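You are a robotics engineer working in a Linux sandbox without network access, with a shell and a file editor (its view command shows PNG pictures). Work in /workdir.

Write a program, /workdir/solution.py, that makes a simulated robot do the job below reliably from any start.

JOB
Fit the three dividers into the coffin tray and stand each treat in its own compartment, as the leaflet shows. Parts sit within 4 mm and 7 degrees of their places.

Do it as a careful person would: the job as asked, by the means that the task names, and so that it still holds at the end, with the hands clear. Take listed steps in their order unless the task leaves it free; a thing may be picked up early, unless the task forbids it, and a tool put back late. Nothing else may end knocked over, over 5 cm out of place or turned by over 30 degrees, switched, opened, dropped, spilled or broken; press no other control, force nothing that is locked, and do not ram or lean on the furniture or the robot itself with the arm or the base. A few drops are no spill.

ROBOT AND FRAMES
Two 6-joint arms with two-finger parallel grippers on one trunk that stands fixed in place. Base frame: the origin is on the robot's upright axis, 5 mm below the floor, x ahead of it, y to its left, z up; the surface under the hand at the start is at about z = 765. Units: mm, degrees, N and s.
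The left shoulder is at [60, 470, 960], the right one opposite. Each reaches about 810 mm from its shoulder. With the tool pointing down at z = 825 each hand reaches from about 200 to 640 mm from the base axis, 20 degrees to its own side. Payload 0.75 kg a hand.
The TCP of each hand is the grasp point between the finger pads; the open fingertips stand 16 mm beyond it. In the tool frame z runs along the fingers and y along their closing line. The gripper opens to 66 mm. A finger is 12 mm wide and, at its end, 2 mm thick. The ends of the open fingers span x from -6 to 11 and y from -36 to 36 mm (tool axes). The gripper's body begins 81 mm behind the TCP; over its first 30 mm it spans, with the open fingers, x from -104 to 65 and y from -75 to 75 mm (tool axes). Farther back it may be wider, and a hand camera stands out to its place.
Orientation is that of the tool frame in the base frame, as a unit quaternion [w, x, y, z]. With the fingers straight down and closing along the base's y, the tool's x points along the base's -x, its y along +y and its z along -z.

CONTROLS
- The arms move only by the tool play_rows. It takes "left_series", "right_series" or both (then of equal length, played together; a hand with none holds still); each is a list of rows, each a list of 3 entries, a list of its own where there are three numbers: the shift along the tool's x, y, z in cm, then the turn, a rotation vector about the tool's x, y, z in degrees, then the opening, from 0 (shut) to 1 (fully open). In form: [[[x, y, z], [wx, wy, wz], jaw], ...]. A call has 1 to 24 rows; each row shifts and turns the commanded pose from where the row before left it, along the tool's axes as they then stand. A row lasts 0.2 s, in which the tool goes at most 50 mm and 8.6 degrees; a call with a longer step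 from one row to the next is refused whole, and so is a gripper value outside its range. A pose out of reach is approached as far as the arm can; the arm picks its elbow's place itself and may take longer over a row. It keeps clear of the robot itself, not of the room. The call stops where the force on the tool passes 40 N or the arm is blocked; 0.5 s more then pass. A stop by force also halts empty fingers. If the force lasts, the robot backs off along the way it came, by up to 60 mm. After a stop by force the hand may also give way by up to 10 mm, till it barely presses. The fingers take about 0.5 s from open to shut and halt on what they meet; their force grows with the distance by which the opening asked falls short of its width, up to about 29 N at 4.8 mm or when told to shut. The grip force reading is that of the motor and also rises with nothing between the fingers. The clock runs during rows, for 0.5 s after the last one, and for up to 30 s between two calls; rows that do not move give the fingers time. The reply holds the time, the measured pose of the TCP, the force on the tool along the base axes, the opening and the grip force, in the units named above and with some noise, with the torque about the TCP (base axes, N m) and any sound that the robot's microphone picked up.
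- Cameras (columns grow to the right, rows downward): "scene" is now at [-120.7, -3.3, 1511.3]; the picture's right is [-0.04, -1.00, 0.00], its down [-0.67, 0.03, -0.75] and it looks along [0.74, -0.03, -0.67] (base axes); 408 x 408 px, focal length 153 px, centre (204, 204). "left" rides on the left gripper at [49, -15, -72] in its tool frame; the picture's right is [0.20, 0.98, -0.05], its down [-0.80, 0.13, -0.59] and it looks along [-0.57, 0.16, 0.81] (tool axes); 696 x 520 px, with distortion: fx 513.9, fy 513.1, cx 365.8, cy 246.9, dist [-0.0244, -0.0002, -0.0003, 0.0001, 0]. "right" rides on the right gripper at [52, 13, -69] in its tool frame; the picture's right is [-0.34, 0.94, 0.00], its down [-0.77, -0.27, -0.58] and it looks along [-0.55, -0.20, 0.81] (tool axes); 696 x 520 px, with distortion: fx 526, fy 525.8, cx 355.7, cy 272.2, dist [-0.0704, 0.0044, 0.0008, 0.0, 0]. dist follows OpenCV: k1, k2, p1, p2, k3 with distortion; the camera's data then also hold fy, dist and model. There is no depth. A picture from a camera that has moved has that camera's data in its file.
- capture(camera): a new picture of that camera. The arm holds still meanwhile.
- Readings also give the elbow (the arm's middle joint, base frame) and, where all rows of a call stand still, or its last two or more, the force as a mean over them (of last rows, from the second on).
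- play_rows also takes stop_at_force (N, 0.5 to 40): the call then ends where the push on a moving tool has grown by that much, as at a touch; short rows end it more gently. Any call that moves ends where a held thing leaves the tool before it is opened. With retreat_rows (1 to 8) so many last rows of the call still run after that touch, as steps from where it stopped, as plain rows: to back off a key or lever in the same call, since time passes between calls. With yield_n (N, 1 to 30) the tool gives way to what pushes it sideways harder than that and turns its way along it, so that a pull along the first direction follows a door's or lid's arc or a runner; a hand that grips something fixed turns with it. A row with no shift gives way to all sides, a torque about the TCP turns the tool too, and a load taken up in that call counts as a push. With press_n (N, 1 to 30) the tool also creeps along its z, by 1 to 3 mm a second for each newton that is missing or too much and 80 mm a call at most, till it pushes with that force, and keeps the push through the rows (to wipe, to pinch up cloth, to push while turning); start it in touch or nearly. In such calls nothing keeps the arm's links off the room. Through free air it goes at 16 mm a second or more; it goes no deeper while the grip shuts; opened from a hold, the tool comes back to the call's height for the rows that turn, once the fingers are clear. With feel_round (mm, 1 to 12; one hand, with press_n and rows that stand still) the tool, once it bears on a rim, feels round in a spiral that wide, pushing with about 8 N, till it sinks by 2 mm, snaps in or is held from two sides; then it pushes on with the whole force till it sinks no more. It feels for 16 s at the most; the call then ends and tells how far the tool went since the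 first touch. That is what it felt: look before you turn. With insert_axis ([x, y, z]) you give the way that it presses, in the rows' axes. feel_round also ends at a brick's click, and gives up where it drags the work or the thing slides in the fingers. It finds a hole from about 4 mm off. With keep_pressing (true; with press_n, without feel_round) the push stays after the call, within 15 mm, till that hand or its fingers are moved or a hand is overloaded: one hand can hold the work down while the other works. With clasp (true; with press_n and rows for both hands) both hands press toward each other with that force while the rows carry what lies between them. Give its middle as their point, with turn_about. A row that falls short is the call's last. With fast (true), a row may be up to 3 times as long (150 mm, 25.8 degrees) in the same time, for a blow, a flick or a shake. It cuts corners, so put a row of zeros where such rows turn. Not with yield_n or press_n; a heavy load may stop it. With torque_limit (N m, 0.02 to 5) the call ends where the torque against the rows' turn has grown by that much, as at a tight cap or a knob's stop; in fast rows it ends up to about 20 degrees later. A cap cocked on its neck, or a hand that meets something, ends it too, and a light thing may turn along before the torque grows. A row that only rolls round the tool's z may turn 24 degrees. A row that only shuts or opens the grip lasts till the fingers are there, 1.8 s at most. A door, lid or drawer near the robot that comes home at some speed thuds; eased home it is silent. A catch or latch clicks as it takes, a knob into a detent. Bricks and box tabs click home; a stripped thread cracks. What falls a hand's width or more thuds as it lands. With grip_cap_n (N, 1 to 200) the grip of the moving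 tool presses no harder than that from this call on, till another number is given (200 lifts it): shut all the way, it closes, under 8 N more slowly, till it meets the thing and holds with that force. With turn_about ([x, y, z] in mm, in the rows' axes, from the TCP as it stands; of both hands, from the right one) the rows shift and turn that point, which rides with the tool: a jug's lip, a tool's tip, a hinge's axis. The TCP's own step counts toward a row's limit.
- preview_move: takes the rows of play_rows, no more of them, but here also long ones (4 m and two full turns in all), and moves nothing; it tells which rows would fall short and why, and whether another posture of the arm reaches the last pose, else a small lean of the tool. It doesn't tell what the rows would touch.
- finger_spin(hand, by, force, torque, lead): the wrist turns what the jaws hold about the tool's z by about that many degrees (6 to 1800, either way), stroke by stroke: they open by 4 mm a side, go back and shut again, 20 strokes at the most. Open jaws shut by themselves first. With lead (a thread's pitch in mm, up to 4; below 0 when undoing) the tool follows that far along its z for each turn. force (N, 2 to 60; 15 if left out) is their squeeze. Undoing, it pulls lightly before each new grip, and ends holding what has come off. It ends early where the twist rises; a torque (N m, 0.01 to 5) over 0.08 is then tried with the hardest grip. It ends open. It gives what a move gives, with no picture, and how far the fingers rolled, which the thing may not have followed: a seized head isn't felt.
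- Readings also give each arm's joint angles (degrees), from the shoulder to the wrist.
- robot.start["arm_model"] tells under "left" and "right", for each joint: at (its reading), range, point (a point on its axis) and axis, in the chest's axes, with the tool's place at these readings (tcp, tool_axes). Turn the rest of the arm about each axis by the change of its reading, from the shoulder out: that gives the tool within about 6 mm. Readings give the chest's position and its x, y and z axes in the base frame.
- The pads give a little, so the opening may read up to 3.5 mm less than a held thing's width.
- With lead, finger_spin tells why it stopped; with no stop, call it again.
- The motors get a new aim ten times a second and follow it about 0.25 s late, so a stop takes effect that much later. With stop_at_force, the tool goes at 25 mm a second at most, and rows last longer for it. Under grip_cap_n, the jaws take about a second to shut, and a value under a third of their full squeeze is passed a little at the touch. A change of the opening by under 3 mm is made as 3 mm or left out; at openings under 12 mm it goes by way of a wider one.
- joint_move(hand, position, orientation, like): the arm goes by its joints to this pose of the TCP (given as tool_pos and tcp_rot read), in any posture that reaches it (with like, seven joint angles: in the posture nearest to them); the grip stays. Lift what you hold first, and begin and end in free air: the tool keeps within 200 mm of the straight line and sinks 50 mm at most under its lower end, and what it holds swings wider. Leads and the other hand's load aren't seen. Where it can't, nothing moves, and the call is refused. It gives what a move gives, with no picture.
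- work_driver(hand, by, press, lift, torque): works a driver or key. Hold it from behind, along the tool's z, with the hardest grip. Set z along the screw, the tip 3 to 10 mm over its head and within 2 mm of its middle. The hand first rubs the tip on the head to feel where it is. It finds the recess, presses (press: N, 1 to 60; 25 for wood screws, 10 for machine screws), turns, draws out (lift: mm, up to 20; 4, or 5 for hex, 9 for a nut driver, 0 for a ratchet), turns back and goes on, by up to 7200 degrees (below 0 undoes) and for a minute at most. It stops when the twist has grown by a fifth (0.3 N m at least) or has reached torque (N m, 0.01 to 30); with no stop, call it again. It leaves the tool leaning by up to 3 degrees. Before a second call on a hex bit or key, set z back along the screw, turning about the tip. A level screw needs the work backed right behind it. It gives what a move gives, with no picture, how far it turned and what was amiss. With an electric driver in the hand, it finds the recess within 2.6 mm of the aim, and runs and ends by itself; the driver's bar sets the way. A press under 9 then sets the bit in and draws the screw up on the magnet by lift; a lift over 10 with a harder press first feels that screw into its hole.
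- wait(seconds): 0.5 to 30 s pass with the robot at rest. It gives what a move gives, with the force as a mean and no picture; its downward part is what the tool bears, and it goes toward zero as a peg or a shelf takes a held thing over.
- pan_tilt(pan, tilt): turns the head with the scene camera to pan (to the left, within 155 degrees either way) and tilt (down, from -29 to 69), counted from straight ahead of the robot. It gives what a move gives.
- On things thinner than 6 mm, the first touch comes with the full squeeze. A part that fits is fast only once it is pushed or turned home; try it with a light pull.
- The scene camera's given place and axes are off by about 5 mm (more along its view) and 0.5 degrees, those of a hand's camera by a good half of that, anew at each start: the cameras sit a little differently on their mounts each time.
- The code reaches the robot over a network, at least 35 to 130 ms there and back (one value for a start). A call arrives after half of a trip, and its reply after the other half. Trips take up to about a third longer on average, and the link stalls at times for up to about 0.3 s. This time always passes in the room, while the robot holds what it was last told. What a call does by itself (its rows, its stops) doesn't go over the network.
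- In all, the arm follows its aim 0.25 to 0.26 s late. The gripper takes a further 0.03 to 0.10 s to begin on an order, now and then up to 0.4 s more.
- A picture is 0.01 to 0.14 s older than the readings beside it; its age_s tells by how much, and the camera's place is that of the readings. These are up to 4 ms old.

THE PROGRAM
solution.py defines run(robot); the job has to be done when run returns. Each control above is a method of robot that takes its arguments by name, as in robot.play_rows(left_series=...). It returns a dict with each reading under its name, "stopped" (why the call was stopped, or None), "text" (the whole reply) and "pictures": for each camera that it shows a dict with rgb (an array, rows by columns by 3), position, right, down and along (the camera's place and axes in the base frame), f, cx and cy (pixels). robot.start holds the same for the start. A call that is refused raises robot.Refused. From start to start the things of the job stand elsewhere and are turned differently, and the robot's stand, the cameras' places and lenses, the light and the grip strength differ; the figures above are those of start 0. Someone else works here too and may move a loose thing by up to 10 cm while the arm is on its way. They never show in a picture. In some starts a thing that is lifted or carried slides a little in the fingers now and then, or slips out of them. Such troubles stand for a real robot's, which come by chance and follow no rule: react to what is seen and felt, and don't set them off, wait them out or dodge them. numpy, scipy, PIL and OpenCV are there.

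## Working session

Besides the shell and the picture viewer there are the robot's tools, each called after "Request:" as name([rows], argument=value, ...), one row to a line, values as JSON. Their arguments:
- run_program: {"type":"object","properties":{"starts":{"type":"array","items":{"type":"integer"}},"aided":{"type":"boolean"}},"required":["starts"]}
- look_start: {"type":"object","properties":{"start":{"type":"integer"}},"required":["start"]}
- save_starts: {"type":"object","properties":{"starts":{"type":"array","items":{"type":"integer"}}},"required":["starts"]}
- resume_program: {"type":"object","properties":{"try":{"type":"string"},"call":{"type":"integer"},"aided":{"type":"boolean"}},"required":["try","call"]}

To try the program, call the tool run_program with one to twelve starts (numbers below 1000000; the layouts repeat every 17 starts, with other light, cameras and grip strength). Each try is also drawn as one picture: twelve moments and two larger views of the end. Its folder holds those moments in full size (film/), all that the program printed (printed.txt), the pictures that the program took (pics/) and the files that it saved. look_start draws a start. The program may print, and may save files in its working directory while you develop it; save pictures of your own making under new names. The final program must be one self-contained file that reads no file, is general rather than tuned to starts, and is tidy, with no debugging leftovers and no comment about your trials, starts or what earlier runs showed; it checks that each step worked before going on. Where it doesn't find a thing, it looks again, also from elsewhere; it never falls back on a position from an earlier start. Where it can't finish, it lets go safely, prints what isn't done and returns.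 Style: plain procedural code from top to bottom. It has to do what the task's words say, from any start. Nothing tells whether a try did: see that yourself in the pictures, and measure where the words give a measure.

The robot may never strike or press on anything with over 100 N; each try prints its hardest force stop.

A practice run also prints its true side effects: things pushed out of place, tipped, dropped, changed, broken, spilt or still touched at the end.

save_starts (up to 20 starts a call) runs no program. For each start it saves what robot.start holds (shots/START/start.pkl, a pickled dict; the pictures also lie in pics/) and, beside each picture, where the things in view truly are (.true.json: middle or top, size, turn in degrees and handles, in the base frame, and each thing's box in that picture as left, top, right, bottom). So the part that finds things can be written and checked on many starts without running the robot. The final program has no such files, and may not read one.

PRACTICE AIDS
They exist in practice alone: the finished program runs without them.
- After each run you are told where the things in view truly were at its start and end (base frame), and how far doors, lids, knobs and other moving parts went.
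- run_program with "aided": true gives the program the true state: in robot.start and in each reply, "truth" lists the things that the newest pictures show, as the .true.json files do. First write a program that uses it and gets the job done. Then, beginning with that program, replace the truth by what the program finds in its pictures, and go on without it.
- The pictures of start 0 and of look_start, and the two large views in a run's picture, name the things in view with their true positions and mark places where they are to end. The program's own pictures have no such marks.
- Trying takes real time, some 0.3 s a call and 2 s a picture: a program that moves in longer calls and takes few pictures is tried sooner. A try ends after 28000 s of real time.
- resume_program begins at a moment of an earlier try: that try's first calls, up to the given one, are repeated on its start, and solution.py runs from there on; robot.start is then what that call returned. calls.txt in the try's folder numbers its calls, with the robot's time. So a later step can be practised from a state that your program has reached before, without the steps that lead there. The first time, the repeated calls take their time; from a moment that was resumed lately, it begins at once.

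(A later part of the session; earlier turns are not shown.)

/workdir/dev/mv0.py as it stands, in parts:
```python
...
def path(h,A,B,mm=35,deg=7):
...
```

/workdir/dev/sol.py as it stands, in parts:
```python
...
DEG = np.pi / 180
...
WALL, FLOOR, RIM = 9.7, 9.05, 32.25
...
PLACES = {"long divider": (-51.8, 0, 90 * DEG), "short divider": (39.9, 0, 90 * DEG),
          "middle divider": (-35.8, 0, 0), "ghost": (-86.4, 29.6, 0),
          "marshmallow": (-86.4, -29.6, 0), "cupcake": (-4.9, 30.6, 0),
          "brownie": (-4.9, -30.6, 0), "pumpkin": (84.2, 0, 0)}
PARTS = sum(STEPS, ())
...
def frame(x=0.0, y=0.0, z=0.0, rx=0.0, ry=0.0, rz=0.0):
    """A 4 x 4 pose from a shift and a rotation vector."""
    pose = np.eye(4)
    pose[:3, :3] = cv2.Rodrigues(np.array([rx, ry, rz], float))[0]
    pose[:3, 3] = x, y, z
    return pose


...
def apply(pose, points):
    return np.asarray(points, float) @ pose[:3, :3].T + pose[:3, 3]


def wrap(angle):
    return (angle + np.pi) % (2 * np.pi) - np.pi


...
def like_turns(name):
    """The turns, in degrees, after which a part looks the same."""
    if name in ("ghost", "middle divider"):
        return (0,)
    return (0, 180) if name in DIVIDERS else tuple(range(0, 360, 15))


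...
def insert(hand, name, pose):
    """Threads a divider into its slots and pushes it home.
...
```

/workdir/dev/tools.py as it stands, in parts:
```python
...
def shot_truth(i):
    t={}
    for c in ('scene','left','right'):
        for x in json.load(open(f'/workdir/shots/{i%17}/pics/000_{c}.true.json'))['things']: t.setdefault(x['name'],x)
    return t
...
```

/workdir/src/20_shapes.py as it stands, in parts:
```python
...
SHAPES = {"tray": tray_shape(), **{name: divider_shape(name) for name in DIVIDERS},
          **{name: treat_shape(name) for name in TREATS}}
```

Request:
run_program(starts=[81,82,83,84,85,86,87,88,89,90,91,92])

```text
start 81: the program ran to its end; ended at 929 s after 528 calls; force stops 0; side effects: none; picture: runs/030_start81/film.png
truly, at the start (base frame, mm): coffin tray middle [544.0, 13.0, 786.0], turned -74.0 degrees; long cross divider middle [438.0, 213.0, 791.0], turned 159.0 degrees; short cross divider middle [471.0, 297.0, 791.0], turned 159.0 degrees; middle divider middle [454.0, 255.0, 791.0], turned 159.0 degrees; meringue ghost middle [511.0, -194.0, 803.0], turned -174.0 degrees; lime marshmallow middle [661.0, -261.0, 795.0], turned -44.0 degrees; mini cupcake middle [569.0, -242.0, 801.0], turned -100.0 degrees; cobweb brownie middle [637.0, -179.0, 792.0], turned 80.0 degrees; pumpkin cake middle [510.0, -264.0, 798.0], turned -59.0 degrees; white serving slab middle [584.0, -229.0, 772.0], turned -91.0 degrees; divider holder middle [454.0, 255.0, 776.0], turned -111.0 degrees; sweets board leaflet middle [797.0, -75.0, 898.0], turned -77.0 degrees
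truly, at the end (base frame, mm): coffin tray middle [510.0, 25.0, 786.0], turned -74.0 degrees; long cross divider middle [495.0, 79.0, 794.0], turned 16.0 degrees; short cross divider middle [521.0, -17.0, 794.0], turned 16.0 degrees; middle divider middle [499.0, 63.0, 794.0], turned -75.0 degrees; meringue ghost middle [516.0, 123.0, 805.0], turned -73.0 degrees; lime marshmallow middle [454.0, 105.0, 798.0], turned 33.0 degrees; mini cupcake middle [542.0, 38.0, 804.0], turned -75.0 degrees; cobweb brownie middle [477.0, 22.0, 794.0], turned 81.0 degrees; pumpkin cake middle [535.0, -62.0, 800.0], turned -59.0 degrees; pizza box lid middle [459.0, 610.0, 805.0], turned to -0.0 degrees (shut 0.0, open 125.0); pizza box middle [444.0, 606.0, 788.0], turned 104.0 degrees; divider holder middle [454.0, 255.0, 776.0], turned -111.0 degrees
truly, parts that move: pizza box lid turns from 0 (shut) to 125 (open) degrees: -0 at the start, -0 to -0 on the way, -0 at the end; straw box flap turns from 0 (shut) to 88 (open) degrees: 0 at the start, 0 to 0 on the way, 0 at the end
All dividers and treats are in place.

start 82: the program ran to its end; ended at 886 s after 519 calls; force stops 0; side effects: none; picture: runs/030_start82/film.png
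truly, at the start (base frame, mm): coffin tray middle [574.0, -24.0, 783.0], turned -81.0 degrees; long cross divider middle [503.0, 169.0, 788.0], turned -177.0 degrees; short cross divider middle [484.0, 258.0, 788.0], turned -177.0 degrees; middle divider middle [500.0, 214.0, 788.0], turned -177.0 degrees; meringue ghost middle [637.0, -317.0, 800.0], turned 84.0 degrees; lime marshmallow middle [510.0, -354.0, 793.0], turned -61.0 degrees; mini cupcake middle [650.0, -252.0, 799.0], turned 167.0 degrees; cobweb brownie middle [591.0, -280.0, 790.0], turned 98.0 degrees; pumpkin cake middle [512.0, -265.0, 795.0], turned -127.0 degrees; divider holder middle [500.0, 214.0, 773.0], turned -87.0 degrees
truly, at the end (base frame, mm): coffin tray middle [537.0, -36.0, 783.0], turned -82.0 degrees; long cross divider middle [529.0, 19.0, 792.0], turned -172.0 degrees; short cross divider middle [543.0, -79.0, 792.0], turned 8.0 degrees; middle divider middle [532.0, 2.0, 792.0], turned -82.0 degrees; meringue ghost middle [553.0, 60.0, 802.0], turned -81.0 degrees; lime marshmallow middle [491.0, 51.0, 795.0], turned 37.0 degrees; mini cupcake middle [569.0, -25.0, 801.0], turned 130.0 degrees; cobweb brownie middle [503.0, -37.0, 792.0], turned 105.0 degrees; pumpkin cake middle [551.0, -125.0, 797.0], turned -150.0 degrees; pizza box lid middle [465.0, 566.0, 804.0], turned to -0.0 degrees (shut 0.0, open 125.0); pizza box middle [450.0, 562.0, 786.0], turned 105.0 degrees; white serving slab middle [574.0, -298.0, 770.0], turned -83.0 degrees; divider holder middle [499.0, 216.0, 773.0], turned -87.0 degrees
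truly, parts that move: pizza box lid turns from 0 (shut) to 125 (open) degrees: -0 at the start, -0 to -0 on the way, -0 at the end; straw box flap turns from 0 (shut) to 88 (open) degrees: 0 at the start, 0 to 0 on the way, 0 at the end
All dividers and treats are in place.

start 83: the program ran to its end; ended at 742 s after 434 calls; force stops 0; side effects: none; picture: runs/030_start83/film.png
truly, at the start (base frame, mm): coffin tray middle [472.0, -125.0, 777.0], turned -87.0 degrees; long cross divider middle [482.0, 53.0, 781.0], turned -171.0 degrees; short cross divider middle [469.0, 139.0, 781.0], turned -171.0 degrees; middle divider middle [475.0, 96.0, 781.0], turned -171.0 degrees; meringue ghost middle [479.0, -325.0, 793.0], turned -99.0 degrees; lime marshmallow middle [346.0, -374.0, 786.0], turned -3.0 degrees; mini cupcake middle [379.0, -306.0, 792.0], turned 99.0 degrees; cobweb brownie middle [406.0, -369.0, 783.0], turned 104.0 degrees; pumpkin cake middle [468.0, -398.0, 788.0], turned 15.0 degrees; divider holder middle [475.0, 96.0, 767.0], turned -81.0 degrees; white serving slab middle [425.0, -362.0, 763.0], turned -100.0 degrees; sweets board leaflet middle [724.0, -226.0, 903.0], turned -94.0 degrees
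truly, at the end (base frame, mm): coffin tray middle [469.0, -128.0, 777.0], turned -87.0 degrees; long cross divider middle [466.0, -75.0, 784.0], turned -177.0 degrees; short cross divider middle [470.0, -170.0, 784.0], turned 3.0 degrees; middle divider middle [467.0, -91.0, 784.0], turned -88.0 degrees; meringue ghost middle [494.0, -37.0, 795.0], turned -86.0 degrees; lime marshmallow middle [433.0, -41.0, 788.0], turned 136.0 degrees; mini cupcake middle [500.0, -122.0, 793.0], turned -44.0 degrees; cobweb brownie middle [438.0, -124.0, 784.0], turned 47.0 degrees; pumpkin cake middle [474.0, -215.0, 790.0], turned -72.0 degrees; white serving slab middle [425.0, -362.0, 763.0], turned -100.0 degrees; pizza box lid middle [592.0, 459.0, 796.0], turned to -0.0 degrees (shut 0.0, open 125.0); pizza box middle [576.0, 460.0, 778.0], turned 88.0 degrees
truly, parts that move: pizza box lid turns from 0 (shut) to 125 (open) degrees: -0 at the start, -0 to -0 on the way, -0 at the end; straw box flap turns from 0 (shut) to 88 (open) degrees: 0 at the start, 0 to 0 on the way, 0 at the end
All dividers and treats are in place.

start 84: the program ran to its end; ended at 859 s after 491 calls; force stops 0; side effects: none; picture: runs/030_start84/film.png
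truly, at the start (base frame, mm): coffin tray middle [515.0, -9.0, 777.0], turned -104.0 degrees; long cross divider middle [507.0, 166.0, 781.0], turned 166.0 degrees; short cross divider middle [528.0, 248.0, 781.0], turned 166.0 degrees; middle divider middle [518.0, 207.0, 781.0], turned 166.0 degrees; meringue ghost middle [521.0, -298.0, 793.0], turned 50.0 degrees; lime marshmallow middle [443.0, -224.0, 786.0], turned -18.0 degrees; mini cupcake middle [543.0, -202.0, 791.0], turned -51.0 degrees; cobweb brownie middle [395.0, -205.0, 783.0], turned -101.0 degrees; pumpkin cake middle [374.0, -291.0, 788.0], turned -50.0 degrees; divider holder middle [518.0, 207.0, 767.0], turned -104.0 degrees; white serving slab middle [450.0, -244.0, 764.0], turned -98.0 degrees
truly, at the end (base frame, mm): coffin tray middle [513.0, -9.0, 777.0], turned -105.0 degrees; long cross divider middle [527.0, 41.0, 784.0], turned 165.0 degrees; short cross divider middle [502.0, -48.0, 784.0], turned 165.0 degrees; middle divider middle [522.0, 26.0, 784.0], turned -106.0 degrees; meringue ghost middle [565.0, 68.0, 794.0], turned -105.0 degrees; lime marshmallow middle [509.0, 81.0, 787.0], turned -19.0 degrees; mini cupcake middle [545.0, -12.0, 793.0], turned -7.0 degrees; cobweb brownie middle [485.0, 2.0, 784.0], turned -56.0 degrees; pumpkin cake middle [491.0, -92.0, 789.0], turned 57.0 degrees; white serving slab middle [450.0, -244.0, 764.0], turned -98.0 degrees; divider holder middle [519.0, 209.0, 767.0], turned -105.0 degrees
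truly, parts that move: pizza box lid turns from 0 (shut) to 125 (open) degrees: -0 at the start, -0 to -0 on the way, -0 at the end; straw box flap turns from 0 (shut) to 88 (open) degrees: 0 at the start, 0 to 0 on the way, 0 at the end
All dividers and treats are in place.

start 85: the program ran to its end; ended at 691 s after 405 calls; force stops 0; side effects: none; picture: runs/030_start85/film.png
truly, at the start (base frame, mm): coffin tray middle [409.0, 60.0, 782.0], turned -84.0 degrees; long cross divider middle [399.0, 330.0, 786.0], turned 151.0 degrees; short cross divider middle [440.0, 403.0, 786.0], turned 151.0 degrees; middle divider middle [420.0, 366.0, 786.0], turned 151.0 degrees; meringue ghost middle [365.0, -226.0, 798.0], turned -66.0 degrees; lime marshmallow middle [371.0, -160.0, 791.0], turned -81.0 degrees; mini cupcake middle [508.0, -235.0, 797.0], turned 86.0 degrees; cobweb brownie middle [416.0, -225.0, 788.0], turned -94.0 degrees; pumpkin cake middle [494.0, -142.0, 793.0], turned 84.0 degrees; white serving slab middle [425.0, -205.0, 769.0], turned -83.0 degrees; divider holder middle [420.0, 366.0, 772.0], turned -119.0 degrees; sweets board leaflet middle [681.0, -83.0, 892.0], turned -89.0 degrees
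truly, at the end (base frame, mm): coffin tray middle [406.0, 67.0, 782.0], turned -85.0 degrees; long cross divider middle [402.0, 118.0, 789.0], turned 5.0 degrees; short cross divider middle [410.0, 27.0, 789.0], turned -175.0 degrees; middle divider middle [404.0, 102.0, 789.0], turned -85.0 degrees; meringue ghost middle [430.0, 156.0, 799.0], turned -85.0 degrees; lime marshmallow middle [372.0, 148.0, 792.0], turned -32.0 degrees; mini cupcake middle [436.0, 75.0, 797.0], turned 122.0 degrees; cobweb brownie middle [375.0, 68.0, 789.0], turned -30.0 degrees; pumpkin cake middle [413.0, -16.0, 794.0], turned -166.0 degrees; divider holder middle [418.0, 367.0, 772.0], turned -119.0 degrees; pizza box lid middle [491.0, 657.0, 804.0], turned to -0.0 degrees (shut 0.0, open 125.0); pizza box middle [474.0, 656.0, 785.0], turned 92.0 degrees; white serving slab middle [425.0, -205.0, 769.0], turned -83.0 degrees; flask cap middle [708.0, 391.0, 986.0], turned 79.0 degrees
truly, parts that move: pizza box lid turns from 0 (shut) to 125 (open) degrees: -0 at the start, -0 to -0 on the way, -0 at the end; straw box flap turns from 0 (shut) to 88 (open) degrees: 0 at the start, 0 to 0 on the way, 0 at the end
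All dividers and treats are in place.

start 86: the program ran to its end; ended at 766 s after 431 calls; force stops 0; side effects: none; picture: runs/030_start86/film.png
truly, at the start (base frame, mm): coffin tray middle [468.0, -138.0, 774.0], turned -69.0 degrees; long cross divider middle [469.0, -422.0, 778.0], turned 160.0 degrees; short cross divider middle [485.0, -343.0, 778.0], turned 160.0 degrees; middle divider middle [471.0, -380.0, 778.0], turned 160.0 degrees; meringue ghost middle [553.0, 84.0, 790.0], turned -81.0 degrees; lime marshmallow middle [424.0, 108.0, 784.0], turned 169.0 degrees; mini cupcake middle [420.0, 50.0, 789.0], turned -84.0 degrees; cobweb brownie middle [554.0, 158.0, 781.0], turned -71.0 degrees; pumpkin cake middle [488.0, 108.0, 786.0], turned 17.0 degrees; white serving slab middle [481.0, 110.0, 762.0], turned -77.0 degrees; flask cap middle [763.0, 213.0, 979.0], turned 111.0 degrees
truly, at the end (base frame, mm): coffin tray middle [468.0, -137.0, 774.0], turned -69.0 degrees; long cross divider middle [450.0, -91.0, 781.0], turned -159.0 degrees; short cross divider middle [481.0, -173.0, 781.0], turned 21.0 degrees; middle divider middle [455.0, -105.0, 781.0], turned -69.0 degrees; meringue ghost middle [464.0, -52.0, 790.0], turned -68.0 degrees; lime marshmallow middle [413.0, -69.0, 784.0], turned -109.0 degrees; mini cupcake middle [493.0, -122.0, 789.0], turned -122.0 degrees; cobweb brownie middle [440.0, -144.0, 781.0], turned 91.0 degrees; pumpkin cake middle [498.0, -212.0, 786.0], turned -52.0 degrees; divider holder middle [470.0, -382.0, 765.0], turned -110.0 degrees; pizza box lid middle [598.0, 453.0, 796.0], turned to -0.0 degrees (shut 0.0, open 125.0); pizza box middle [582.0, 453.0, 778.0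], turned 87.0 degrees
truly, parts that move: pizza box lid turns from 0 (shut) to 125 (open) degrees: -0 at the start, -0 to -0 on the way, -0 at the end
All dividers and treats are in place.

start 87: the program ran to its end; ended at 819 s after 504 calls; force stops 0; side effects: none; picture: runs/030_start87/film.png
truly, at the start (base frame, mm): coffin tray middle [547.0, -45.0, 769.0], turned -79.0 degrees; long cross divider middle [524.0, -280.0, 774.0], turned -160.0 degrees; short cross divider middle [554.0, -365.0, 774.0], turned 20.0 degrees; middle divider middle [539.0, -322.0, 774.0], turned 20.0 degrees; meringue ghost middle [521.0, 283.0, 787.0], turned -30.0 degrees; lime marshmallow middle [585.0, 235.0, 779.0], turned 96.0 degrees; mini cupcake middle [527.0, 189.0, 785.0], turned -8.0 degrees; cobweb brownie middle [653.0, 230.0, 776.0], turned 27.0 degrees; pumpkin cake middle [650.0, 292.0, 781.0], turned -51.0 degrees; divider holder middle [539.0, -322.0, 759.0], turned 110.0 degrees; white serving slab middle [590.0, 245.0, 756.0], turned 97.0 degrees
truly, at the end (base frame, mm): coffin tray middle [547.0, -48.0, 769.0], turned -79.0 degrees; long cross divider middle [537.0, 6.0, 777.0], turned -169.0 degrees; short cross divider middle [555.0, -90.0, 777.0], turned 11.0 degrees; middle divider middle [540.0, -10.0, 777.0], turned -79.0 degrees; meringue ghost middle [559.0, 51.0, 788.0], turned -79.0 degrees; lime marshmallow middle [499.0, 37.0, 780.0], turned 152.0 degrees; mini cupcake middle [579.0, -36.0, 786.0], turned -120.0 degrees; cobweb brownie middle [514.0, -49.0, 777.0], turned -37.0 degrees; pumpkin cake middle [564.0, -138.0, 782.0], turned -25.0 degrees; divider holder middle [539.0, -322.0, 759.0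], turned 110.0 degrees; pizza box lid middle [594.0, 538.0, 792.0], turned to -0.0 degrees (shut 0.0, open 125.0); pizza box middle [576.0, 537.0, 773.0], turned 92.0 degrees
truly, parts that move: pizza box lid turns from 0 (shut) to 125 (open) degrees: -0 at the start, -0 to -0 on the way, -0 at the end; straw box flap turns from 0 (shut) to 88 (open) degrees: 0 at the start, 0 to 0 on the way, 0 at the end
All dividers and treats are in place.

start 88: the program ran to its end; ended at 767 s after 475 calls; force stops 0; side effects: none; picture: runs/030_start88/film.png
truly, at the start (base frame, mm): coffin tray middle [460.0, -126.0, 780.0], turned -95.0 degrees; long cross divider middle [624.0, 35.0, 784.0], turned 150.0 degrees; short cross divider middle [663.0, 133.0, 778.0], turned 149.0 degrees; middle divider middle [645.0, 71.0, 784.0], turned 150.0 degrees; meringue ghost middle [530.0, -330.0, 796.0], turned -145.0 degrees; lime marshmallow middle [535.0, -393.0, 789.0], turned -179.0 degrees; mini cupcake middle [462.0, -359.0, 795.0], turned 137.0 degrees; cobweb brownie middle [376.0, -429.0, 786.0], turned 123.0 degrees; pumpkin cake middle [399.0, -350.0, 791.0], turned -114.0 degrees; white serving slab middle [459.0, -385.0, 767.0], turned -82.0 degrees; pizza box lid middle [664.0, 449.0, 801.0], turned to -0.0 degrees (shut 0.0, open 125.0); pizza box middle [647.0, 451.0, 783.0], turned 82.0 degrees; sweets board leaflet middle [714.0, -315.0, 893.0], turned -96.0 degrees
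truly, at the end (base frame, mm): coffin tray middle [461.0, -124.0, 780.0], turned -95.0 degrees; long cross divider middle [465.0, -72.0, 787.0], turned 175.0 degrees; short cross divider middle [457.0, -163.0, 787.0], turned -5.0 degrees; middle divider middle [463.0, -87.0, 787.0], turned -95.0 degrees; meringue ghost middle [497.0, -40.0, 797.0], turned -95.0 degrees; lime marshmallow middle [437.0, -35.0, 790.0], turned -154.0 degrees; mini cupcake middle [491.0, -122.0, 796.0], turned -49.0 degrees; cobweb brownie middle [431.0, -115.0, 787.0], turned 48.0 degrees; pumpkin cake middle [454.0, -207.0, 792.0], turned 158.0 degrees; white serving slab middle [459.0, -385.0, 767.0], turned -82.0 degrees; pizza box lid middle [664.0, 449.0, 801.0], turned to -0.0 degrees (shut 0.0, open 125.0); pizza box middle [647.0, 451.0, 783.0], turned 82.0 degrees
truly, parts that move: pizza box lid turns from 0 (shut) to 125 (open) degrees: -0 at the start, -0 to -0 on the way, -0 at the end; straw box flap turns from 0 (shut) to 88 (open) degrees: 0 at the start, 0 to 0 on the way, 0 at the end
All dividers and treats are in place.

start 89: the program ran to its end; ended at 924 s after 535 calls; force stops 0; side effects: none; picture: runs/030_start89/film.png
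truly, at the start (base frame, mm): coffin tray middle [580.0, -84.0, 780.0], turned -88.0 degrees; long cross divider middle [516.0, 130.0, 784.0], turned -155.0 degrees; short cross divider middle [481.0, 206.0, 784.0], turned -155.0 degrees; middle divider middle [498.0, 168.0, 784.0], turned -155.0 degrees; meringue ghost middle [596.0, -371.0, 796.0], turned -37.0 degrees; lime marshmallow middle [494.0, -293.0, 789.0], turned 174.0 degrees; mini cupcake middle [480.0, -370.0, 795.0], turned 83.0 degrees; cobweb brownie middle [547.0, -349.0, 786.0], turned 157.0 degrees; pumpkin cake middle [586.0, -310.0, 791.0], turned 149.0 degrees; divider holder middle [498.0, 168.0, 770.0], turned -65.0 degrees; white serving slab middle [540.0, -338.0, 767.0], turned -98.0 degrees
truly, at the end (base frame, mm): coffin tray middle [546.0, -110.0, 780.0], turned -89.0 degrees; long cross divider middle [545.0, -59.0, 787.0], turned 1.0 degrees; short cross divider middle [546.0, -151.0, 787.0], turned -179.0 degrees; middle divider middle [545.0, -75.0, 787.0], turned -89.0 degrees; meringue ghost middle [576.0, -25.0, 797.0], turned -89.0 degrees; lime marshmallow middle [515.0, -26.0, 790.0], turned 115.0 degrees; mini cupcake middle [578.0, -106.0, 796.0], turned -52.0 degrees; cobweb brownie middle [517.0, -106.0, 787.0], turned -82.0 degrees; pumpkin cake middle [546.0, -195.0, 792.0], turned -119.0 degrees; white serving slab middle [540.0, -338.0, 767.0], turned -98.0 degrees; pizza box lid middle [597.0, 505.0, 802.0], turned to -0.0 degrees (shut 0.0, open 125.0); pizza box middle [581.0, 504.0, 783.0], turned 93.0 degrees; divider holder middle [498.0, 168.0, 770.0], turned -66.0 degrees
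truly, parts that move: pizza box lid turns from 0 (shut) to 125 (open) degrees: -0 at the start, -0 to -0 on the way, -0 at the end; straw box flap turns from 0 (shut) to 88 (open) degrees: 0 at the start, 0 to 0 on the way, 0 at the end
All dividers and treats are in place.

start 90: the program ran to its end; ended at 766 s after 469 calls; force stops 0; side effects: none; picture: runs/030_start90/film.png
truly, at the start (base frame, mm): coffin tray middle [480.0, -70.0, 769.0], turned -67.0 degrees; long cross divider middle [490.0, -314.0, 773.0], turned -5.0 degrees; short cross divider middle [482.0, -399.0, 773.0], turned -5.0 degrees; middle divider middle [486.0, -356.0, 773.0], turned -5.0 degrees; meringue ghost middle [374.0, 165.0, 786.0], turned -102.0 degrees; lime marshmallow middle [452.0, 199.0, 779.0], turned -50.0 degrees; mini cupcake middle [506.0, 255.0, 784.0], turned 149.0 degrees; cobweb brownie middle [516.0, 192.0, 776.0], turned -31.0 degrees; pumpkin cake middle [415.0, 131.0, 781.0], turned -110.0 degrees; white serving slab middle [457.0, 184.0, 756.0], turned 113.0 degrees; black flask middle [685.0, 277.0, 866.0], turned 54.0 degrees
truly, at the end (base frame, mm): coffin tray middle [480.0, -70.0, 769.0], turned -67.0 degrees; long cross divider middle [459.0, -20.0, 776.0], turned 23.0 degrees; short cross divider middle [496.0, -107.0, 776.0], turned 23.0 degrees; middle divider middle [466.0, -34.0, 776.0], turned -67.0 degrees; meringue ghost middle [474.0, 23.0, 786.0], turned -66.0 degrees; lime marshmallow middle [417.0, 1.0, 779.0], turned 2.0 degrees; mini cupcake middle [507.0, -52.0, 785.0], turned 173.0 degrees; cobweb brownie middle [451.0, -77.0, 776.0], turned -8.0 degrees; pumpkin cake middle [512.0, -149.0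, 781.0], turned -72.0 degrees; pizza box lid middle [486.0, 507.0, 790.0], turned to -0.0 degrees (shut 0.0, open 125.0); pizza box middle [470.0, 505.0, 771.0], turned 96.0 degrees; divider holder middle [486.0, -356.0, 759.0], turned 85.0 degrees; white serving slab middle [457.0, 184.0, 756.0], turned 113.0 degrees
truly, parts that move: pizza box lid turns from 0 (shut) to 125 (open) degrees: -0 at the start, -0 to -0 on the way, -0 at the end; straw box flap turns from 0 (shut) to 88 (open) degrees: 0 at the start, 0 to 0 on the way, 0 at the end
All dividers and treats are in place.

start 91: the program ran to its end; ended at 1134 s after 621 calls; force stops 0; side effects: none; picture: runs/030_start91/film.png
truly, at the start (base frame, mm): coffin tray middle [498.0, -13.0, 771.0], turned -114.0 degrees; meringue ghost middle [433.0, -304.0, 788.0], turned 114.0 degrees; lime marshmallow middle [303.0, -208.0, 781.0], turned -155.0 degrees; mini cupcake middle [272.0, -294.0, 787.0], turned 63.0 degrees; cobweb brownie middle [368.0, -282.0, 778.0], turned 34.0 degrees; pumpkin cake middle [409.0, -246.0, 783.0], turned -82.0 degrees; white serving slab middle [363.0, -265.0, 757.0], turned -101.0 degrees; pizza box lid middle [650.0, 537.0, 792.0], turned to -0.0 degrees (shut 0.0, open 125.0); pizza box middle [634.0, 540.0, 773.0], turned 80.0 degrees; sweets board leaflet middle [683.0, -226.0, 893.0], turned -101.0 degrees
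truly, at the end (base frame, mm): coffin tray middle [496.0, -18.0, 771.0], turned -114.0 degrees; long cross divider middle [520.0, 34.0, 779.0], turned 156.0 degrees; short cross divider middle [478.0, -57.0, 779.0], turned 156.0 degrees; middle divider middle [513.0, 19.0, 779.0], turned -115.0 degrees; meringue ghost middle [563.0, 55.0, 790.0], turned -113.0 degrees; lime marshmallow middle [505.0, 81.0, 782.0], turned 155.0 degrees; mini cupcake middle [530.0, -27.0, 788.0], turned 128.0 degrees; cobweb brownie middle [468.0, 0.0, 779.0], turned -66.0 degrees; pumpkin cake middle [461.0, -101.0, 785.0], turned -177.0 degrees; white serving slab middle [363.0, -265.0, 757.0], turned -101.0 degrees; pizza box lid middle [650.0, 537.0, 792.0], turned to -0.0 degrees (shut 0.0, open 125.0); pizza box middle [634.0, 540.0, 773.0], turned 80.0 degrees
truly, parts that move: pizza box lid turns from 0 (shut) to 125 (open) degrees: -0 at the start, -0 to -0 on the way, -0 at the end; straw box flap turns from 0 (shut) to 88 (open) degrees: 0 at the start, 0 to 0 on the way, 0 at the end
All dividers and treats are in place.

start 92: the program ran to its end; ended at 815 s after 469 calls; force stops 0; side effects: none; picture: runs/030_start92/film.png
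truly, at the start (base frame, mm): coffin tray middle [486.0, 1.0, 771.0], turned -94.0 degrees; long cross divider middle [448.0, 235.0, 776.0], turned 179.0 degrees; short cross divider middle [449.0, 323.0, 776.0], turned 179.0 degrees; middle divider middle [448.0, 279.0, 776.0], turned 179.0 degrees; meringue ghost middle [505.0, -267.0, 788.0], turned -63.0 degrees; lime marshmallow middle [375.0, -191.0, 781.0], turned 73.0 degrees; mini cupcake middle [374.0, -253.0, 787.0], turned 88.0 degrees; cobweb brownie middle [528.0, -209.0, 778.0], turned 90.0 degrees; pumpkin cake middle [437.0, -212.0, 783.0], turned -159.0 degrees; white serving slab middle [432.0, -231.0, 758.0], turned -103.0 degrees; divider holder middle [448.0, 279.0, 761.0], turned -91.0 degrees; sweets board leaflet middle [712.0, -137.0, 879.0], turned -90.0 degrees
truly, at the end (base frame, mm): coffin tray middle [483.0, -2.0, 771.0], turned -94.0 degrees; long cross divider middle [487.0, 53.0, 779.0], turned 176.0 degrees; short cross divider middle [479.0, -43.0, 779.0], turned -4.0 degrees; middle divider middle [485.0, 37.0, 779.0], turned -95.0 degrees; meringue ghost middle [519.0, 86.0, 789.0], turned -96.0 degrees; lime marshmallow middle [460.0, 89.0, 782.0], turned 167.0 degrees; mini cupcake middle [515.0, 3.0, 788.0], turned -21.0 degrees; cobweb brownie middle [452.0, 6.0, 779.0], turned 115.0 degrees; pumpkin cake middle [478.0, -89.0, 784.0], turned -133.0 degrees; divider holder middle [448.0, 280.0, 761.0], turned -91.0 degrees; pizza box lid middle [532.0, 606.0, 792.0], turned to -0.0 degrees (shut 0.0, open 125.0); pizza box middle [516.0, 605.0, 774.0], turned 91.0 degrees; white serving slab middle [432.0, -231.0, 758.0], turned -103.0 degrees
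truly, parts that move: pizza box lid turns from 0 (shut) to 125 (open) degrees: -0 at the start, -0 to -0 on the way, -0 at the end; straw box flap turns from 0 (shut) to 88 (open) degrees: 0 at the start, 0 to 0 on the way, 0 at the end
All dividers and treats are in place.
```

```bash
cd /workdir && cat > dev/judge.py <<'EOF'
# judge.py file : lines "start: tray x y z yaw, long, short, middle, ghost, marsh, cup, brownie, pumpkin"
import sys;sys.path.insert(0,'/workdir/dev')
from tools import *
for line in open(sys.argv[1]):
    i,r=line.split(':');v=[np.array(p.split(),float) for p in r.split(',')];s=shot_truth(int(i))['coffin tray']['size'][0]/269
    tr=frame(*v[0][:2],v[0][2]-RIM*s/2,rz=v[0][3]*DEG);d=[];a=[]
    for n,p in zip(PARTS,v[1:]):
        d.append(norm(apply(inv(tr),p[:3])-s*np.array([*PLACES[n][:2],FLOOR+SHAPES[n]['middle'][2]])))
        if len(p)>3: a.append(min(abs(wrap((p[3]-v[0][3]-k)*DEG-PLACES[n][2])) for k in like_turns(n))/DEG)
    print(i,'OK' if max(d)<4 and max(a)<7 else 'FAIL','mm',np.round(d,1),'max deg %.0f'%max(a))
EOF
cat > runs/030.txt <<'EOF'
81: 510 25 786 -74,495 79 794 16,521 -17 794 16,499 63 794 -75,516 123 805 -73,454 105 798,542 38 804,477 22 794,535 -62 800
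82: 537 -36 783 -82,529 19 792 -172,543 -79 792 8,532 2 792 -82,553 60 802 -81,491 51 795,569 -25 801,503 -37 792,551 -125 797
83: 469 -128 777 -87,466 -75 784 -177,470 -170 784 3,467 -91 784 -88,494 -37 795 -86,433 -41 788,500 -122 793,438 -124 784,474 -215 790
84: 513 -9 777 -105,527 41 784 165,502 -48 784 165,522 26 784 -106,565 68 794 -105,509 81 787,545 -12 793,485 2 784,491 -92 789
85: 406 67 782 -85,402 118 789 5,410 27 789 -175,404 102 789 -85,430 156 799 -85,372 148 792,436 75 797,375 68 789,413 -16 794
86: 468 -137 774 -69,450 -91 781 -159,481 -173 781 21,455 -105 781 -69,464 -52 790 -68,413 -69 784,493 -122 789,440 -144 781,498 -212 786
87: 547 -48 769 -79,537 6 777 -169,555 -90 777 11,540 -10 777 -79,559 51 788 -79,499 37 780,579 -36 786,514 -49 777,564 -138 782
88: 461 -124 780 -95,465 -72 787 175,457 -163 787 -5,463 -87 787 -95,497 -40 797 -95,437 -35 790,491 -122 796,431 -115 787,454 -207 792
89: 546 -110 780 -89,545 -59 787 1,546 -151 787 -179,545 -75 787 -89,576 -25 797 -89,515 -26 790,578 -106 796,517 -106 787,546 -195 792
90: 480 -70 769 -67,459 -20 776 23,496 -107 776 23,466 -34 776 -67,474 23 786 -66,417 1 779,507 -52 785,451 -77 776,512 -149 781
91: 496 -18 771 -114,520 34 779 156,478 -57 779 156,513 19 779 -115,563 55 790 -113,505 81 782,530 -27 788,468 0 779,461 -101 785
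92: 483 -2 771 -94,487 53 779 176,479 -43 779 -4,485 37 779 -95,519 86 789 -96,460 89 782,515 3 788,452 6 779,478 -89 784
EOF
python3 dev/judge.py runs/030.txt; for d in runs/030_start*; do echo $d $(grep pan_tilt $d/calls.txt | cut -d' ' -f1 | tr '\n' ' ') $(ls $d/pics | grep scene.png | tr '\n' ' '); done
```

```text
81 OK mm [0.6 1.1 1.  1.1 0.9 2.1 1.1 0.3] max deg 1
82 OK mm [0.8 0.9 0.8 2.6 1.7 1.3 1.9 1.5] max deg 1
83 OK mm [1.4 1.7 1.1 1.3 1.3 1.4 1.7 0.8] max deg 1
84 OK mm [1.  1.  0.9 1.5 2.8 1.1 1.9 1.6] max deg 1
85 FAIL mm [1.1 0.9 1.5 2.2 4.  1.4 1.5 1.3] max deg 0
86 OK mm [0.5 0.9 0.9 2.3 1.6 0.8 1.3 1.3] max deg 1
87 OK mm [0.8 0.3 0.6 2.6 1.  1.1 0.4 1.7] max deg 0
88 OK mm [1.  1.2 1.9 1.4 2.2 1.  1.7 1.3] max deg 0
89 OK mm [1.1 1.5 1.1 2.8 2.1 2.1 1.9 1.9] max deg 0
90 OK mm [1.6 1.1 2.5 1.4 2.  1.4 2.1 2. ] max deg 1
91 OK mm [1.4 0.8 2.  0.7 0.9 1.7 0.6 2.2] max deg 1
92 OK mm [0.9 1.3 1.7 1.5 2.3 2.1 0.9 1.6] max deg 2
runs/030_start81 3 000_scene.png 005_scene.png
runs/030_start82 3 000_scene.png 005_scene.png
runs/030_start83 3 000_scene.png 005_scene.png
runs/030_start84 3 145 000_scene.png 005_scene.png 174_scene.png
runs/030_start85 3 000_scene.png 005_scene.png
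runs/030_start86 3 000_scene.png 005_scene.png
runs/030_start87 3 000_scene.png 005_scene.png
runs/030_start88 3 403 000_scene.png 005_scene.png 449_scene.png
runs/030_start89 3 000_scene.png 005_scene.png
runs/030_start90 3 000_scene.png 005_scene.png
runs/030_start91 3 60 435 000_scene.png 005_scene.png 079_scene.png 482_scene.png
runs/030_start92 3 000_scene.png 005_scene.png
```

View /workdir/runs/030_start91/film.png

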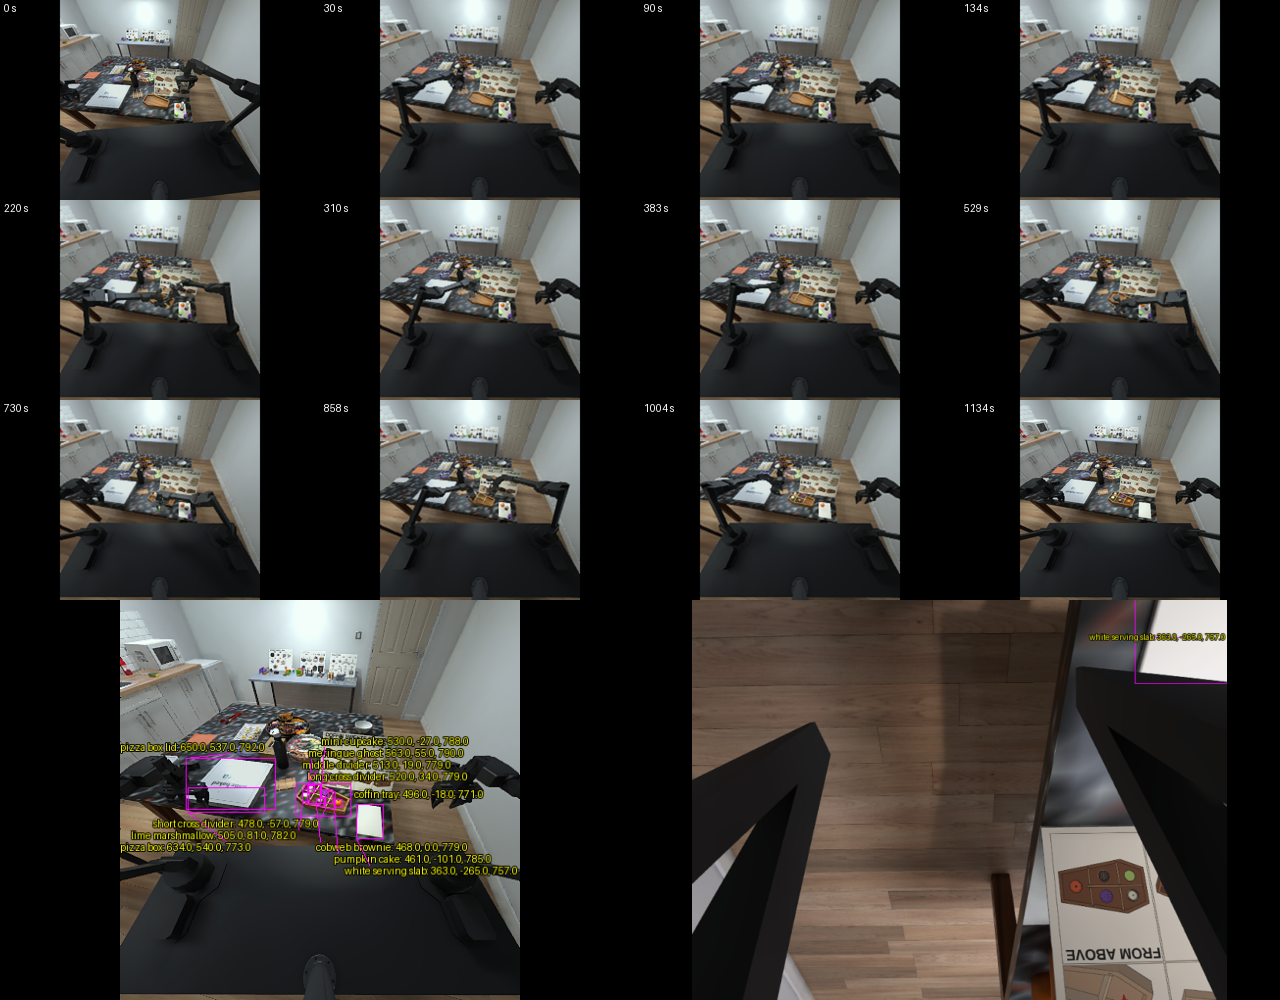

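Request:
save_starts(starts=[85])

```text
shots/85: start.pkl, pics/000_scene.true.json, pics/000_right.true.json, pics/000_left.true.json
```

```bash
cd /workdir; ls runs/030_start85/pics | grep png | wc -l; grep -c capture runs/030_start85/calls.txt; ls runs/030_start85/pics | tail -6; cat runs/030_start85/pics/$(ls runs/030_start85/pics | grep json | tail -1) | tr -d ' \n'; echo; cat dev/replay.py
```

```text
128
125
441_right.json
441_right.png
445_left.json
445_left.png
450_right.json
450_right.png
{"position":[302.7,-41.0,1068.7],"right":[-0.797,0.6009,0.0603],"down":[0.524,0.6384,0.5638],"along":[0.3004,0.481,-0.8237],"f":447.9,"cx":368.9,"cy":248.9,"fy":446.5,"dist":[-0.0259,-0.0105,-0.0007,-0.0003,0],"model":"radial","age_s":0.033}
# replay(run, hook): runs the run's own solution.py on its logged replies
import sys,os;sys.path.insert(0,'/workdir/dev')
import tools,pickle,numpy as np
class Stop(Exception): pass
class Player:
    class Refused(Exception): pass
    def __init__(s,run,until=1e9):
        s.run=run;s.start,s.L,_,_=pickle.load(open(f'/workdir/runs/{run}/log.pkl','rb'));s.n=0;s.tags={};s.until=until
    def __getattr__(s,k):
        def f(**a):
            if s.n>=min(s.until,len(s.L)): raise Stop
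            l=s.L[s.n];s.n+=1
            assert l[1]==k and all(q in l[2] and (abs(len(a[q])-len(l[2][q]))<3 if 'series' in q else a[q]==l[2][q]) for q in a),('diverged',s.n)
            fr=sys._getframe(1);st=[]
            while fr: st.append(fr.f_code.co_name);fr=fr.f_back
            s.tags[s.n]=st;r=dict(l[3])
            if k=='capture': r['pictures']={a['camera']:tools.picture(s.run,l)}
            return r
        return f
def replay(run,until=1e9,hook=None):
    g={};exec(open(f'/workdir/runs/{run}/solution.py').read().split('# ================= dev hooks')[0],g);p=Player(run,until)
    if hook: hook(g,p)
    try: g['run'](p)
    except Stop: pass
    except AssertionError as e: print(run,e)
    return g,p
if __name__=='__main__':
    for run in sys.argv[1:]:
        g,p=replay(run);pickle.dump(p.tags,open(f'/workdir/runs/{run}/tags.pkl','wb'));print(run,p.n,len(p.L))
```

```bash
cd /workdir && md5sum solution.py && wc -l solution.py && ls src dev runs | head -150 && cat runs/030.txt
```

```text
1d171f65710b1b3ab65f9bc28ab60154  solution.py
2095 solution.py
dev:
aided.py
base0.py
budget.py
cal0.py
calls.py
cams.pkl
cmp.py
drift.py
drop0.py
drops.py
ed.py
gather.py
hooks.py
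instest.py
judge.py
kin0.py
lag.py
lowering.py
mkresume.py
mont.py
moved.py
mv0.py
ortho.py
par.sh
path.py
plot.py
rehunt.py
replay.py
resume.py
show.py
sol.py
stops.py
t1.py
t2.py
t_absent.py
t_down.py
t_fall.py
t_held.py
t_hunt.py
t_lag.py
t_lag2.py
t_lag3.py
t_plan.py
t_support.py
t_surv.py
t_treat.py
threads.py
tools.py
trace.py
trayfits.pkl
trayfits2.pkl
vis0.py
x_meet.py

runs:
002_start1
003_start0
004_start0
004_start1
004_start14
004_start3
004_start6
005_start0
006_start1
007_start0
007_start1
007_start2
007_start3
007_start4
007_start5
007_start6
007_start7
007_start8
008_start21
008_start26
008_start27
008_start28
008_start29
008_start30
008_start31
008_start32
008_start33
009_start0
010_start0
010_start1
011_start1
011_start10
011_start2
012_start34
012_start35
012_start36
012_start37
012_start38
012_start39
013_start40
013_start41
013_start42
013_start43
013_start44
013_start45
013_start46
013_start47
013_start48
013_start49
013_start50
014_start44
014_start46
014_start47
014_start48
014_start49
015_start51
015_start52
015_start53
015_start54
015_start55
015_start56
015_start57
015_start58
015_start59
015_start60
015_start61
015_start62
016_start51
016_start52
016_start54
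016_start56
016_start58
016_start60
017_start63
017_start64
017_start65
017_start66
017_start67
017_start68
018_start64
019_start64
020_start64
021_start52
022_start52
023_start58
024_start54
025_start69
025_start70
025_start71
025_start72
025_start73
025_start74
025_start75
025_start76
81: 510 25 786 -74,495 79 794 16,521 -17 794 16,499 63 794 -75,516 123 805 -73,454 105 798,542 38 804,477 22 794,535 -62 800
82: 537 -36 783 -82,529 19 792 -172,543 -79 792 8,532 2 792 -82,553 60 802 -81,491 51 795,569 -25 801,503 -37 792,551 -125 797
83: 469 -128 777 -87,466 -75 784 -177,470 -170 784 3,467 -91 784 -88,494 -37 795 -86,433 -41 788,500 -122 793,438 -124 784,474 -215 790
84: 513 -9 777 -105,527 41 784 165,502 -48 784 165,522 26 784 -106,565 68 794 -105,509 81 787,545 -12 793,485 2 784,491 -92 789
85: 406 67 782 -85,402 118 789 5,410 27 789 -175,404 102 789 -85,430 156 799 -85,372 148 792,436 75 797,375 68 789,413 -16 794
86: 468 -137 774 -69,450 -91 781 -159,481 -173 781 21,455 -105 781 -69,464 -52 790 -68,413 -69 784,493 -122 789,440 -144 781,498 -212 786
87: 547 -48 769 -79,537 6 777 -169,555 -90 777 11,540 -10 777 -79,559 51 788 -79,499 37 780,579 -36 786,514 -49 777,564 -138 782
88: 461 -124 780 -95,465 -72 787 175,457 -163 787 -5,463 -87 787 -95,497 -40 797 -95,437 -35 790,491 -122 796,431 -115 787,454 -207 792
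89: 546 -110 780 -89,545 -59 787 1,546 -151 787 -179,545 -75 787 -89,576 -25 797 -89,515 -26 790,578 -106 796,517 -106 787,546 -195 792
90: 480 -70 769 -67,459 -20 776 23,496 -107 776 23,466 -34 776 -67,474 23 786 -66,417 1 779,507 -52 785,451 -77 776,512 -149 781
91: 496 -18 771 -114,520 34 779 156,478 -57 779 156,513 19 779 -115,563 55 790 -113,505 81 782,530 -27 788,468 0 779,461 -101 785
92: 483 -2 771 -94,487 53 779 176,479 -43 779 -4,485 37 779 -95,519 86 789 -96,460 89 782,515 3 788,452 6 779,478 -89 784
```

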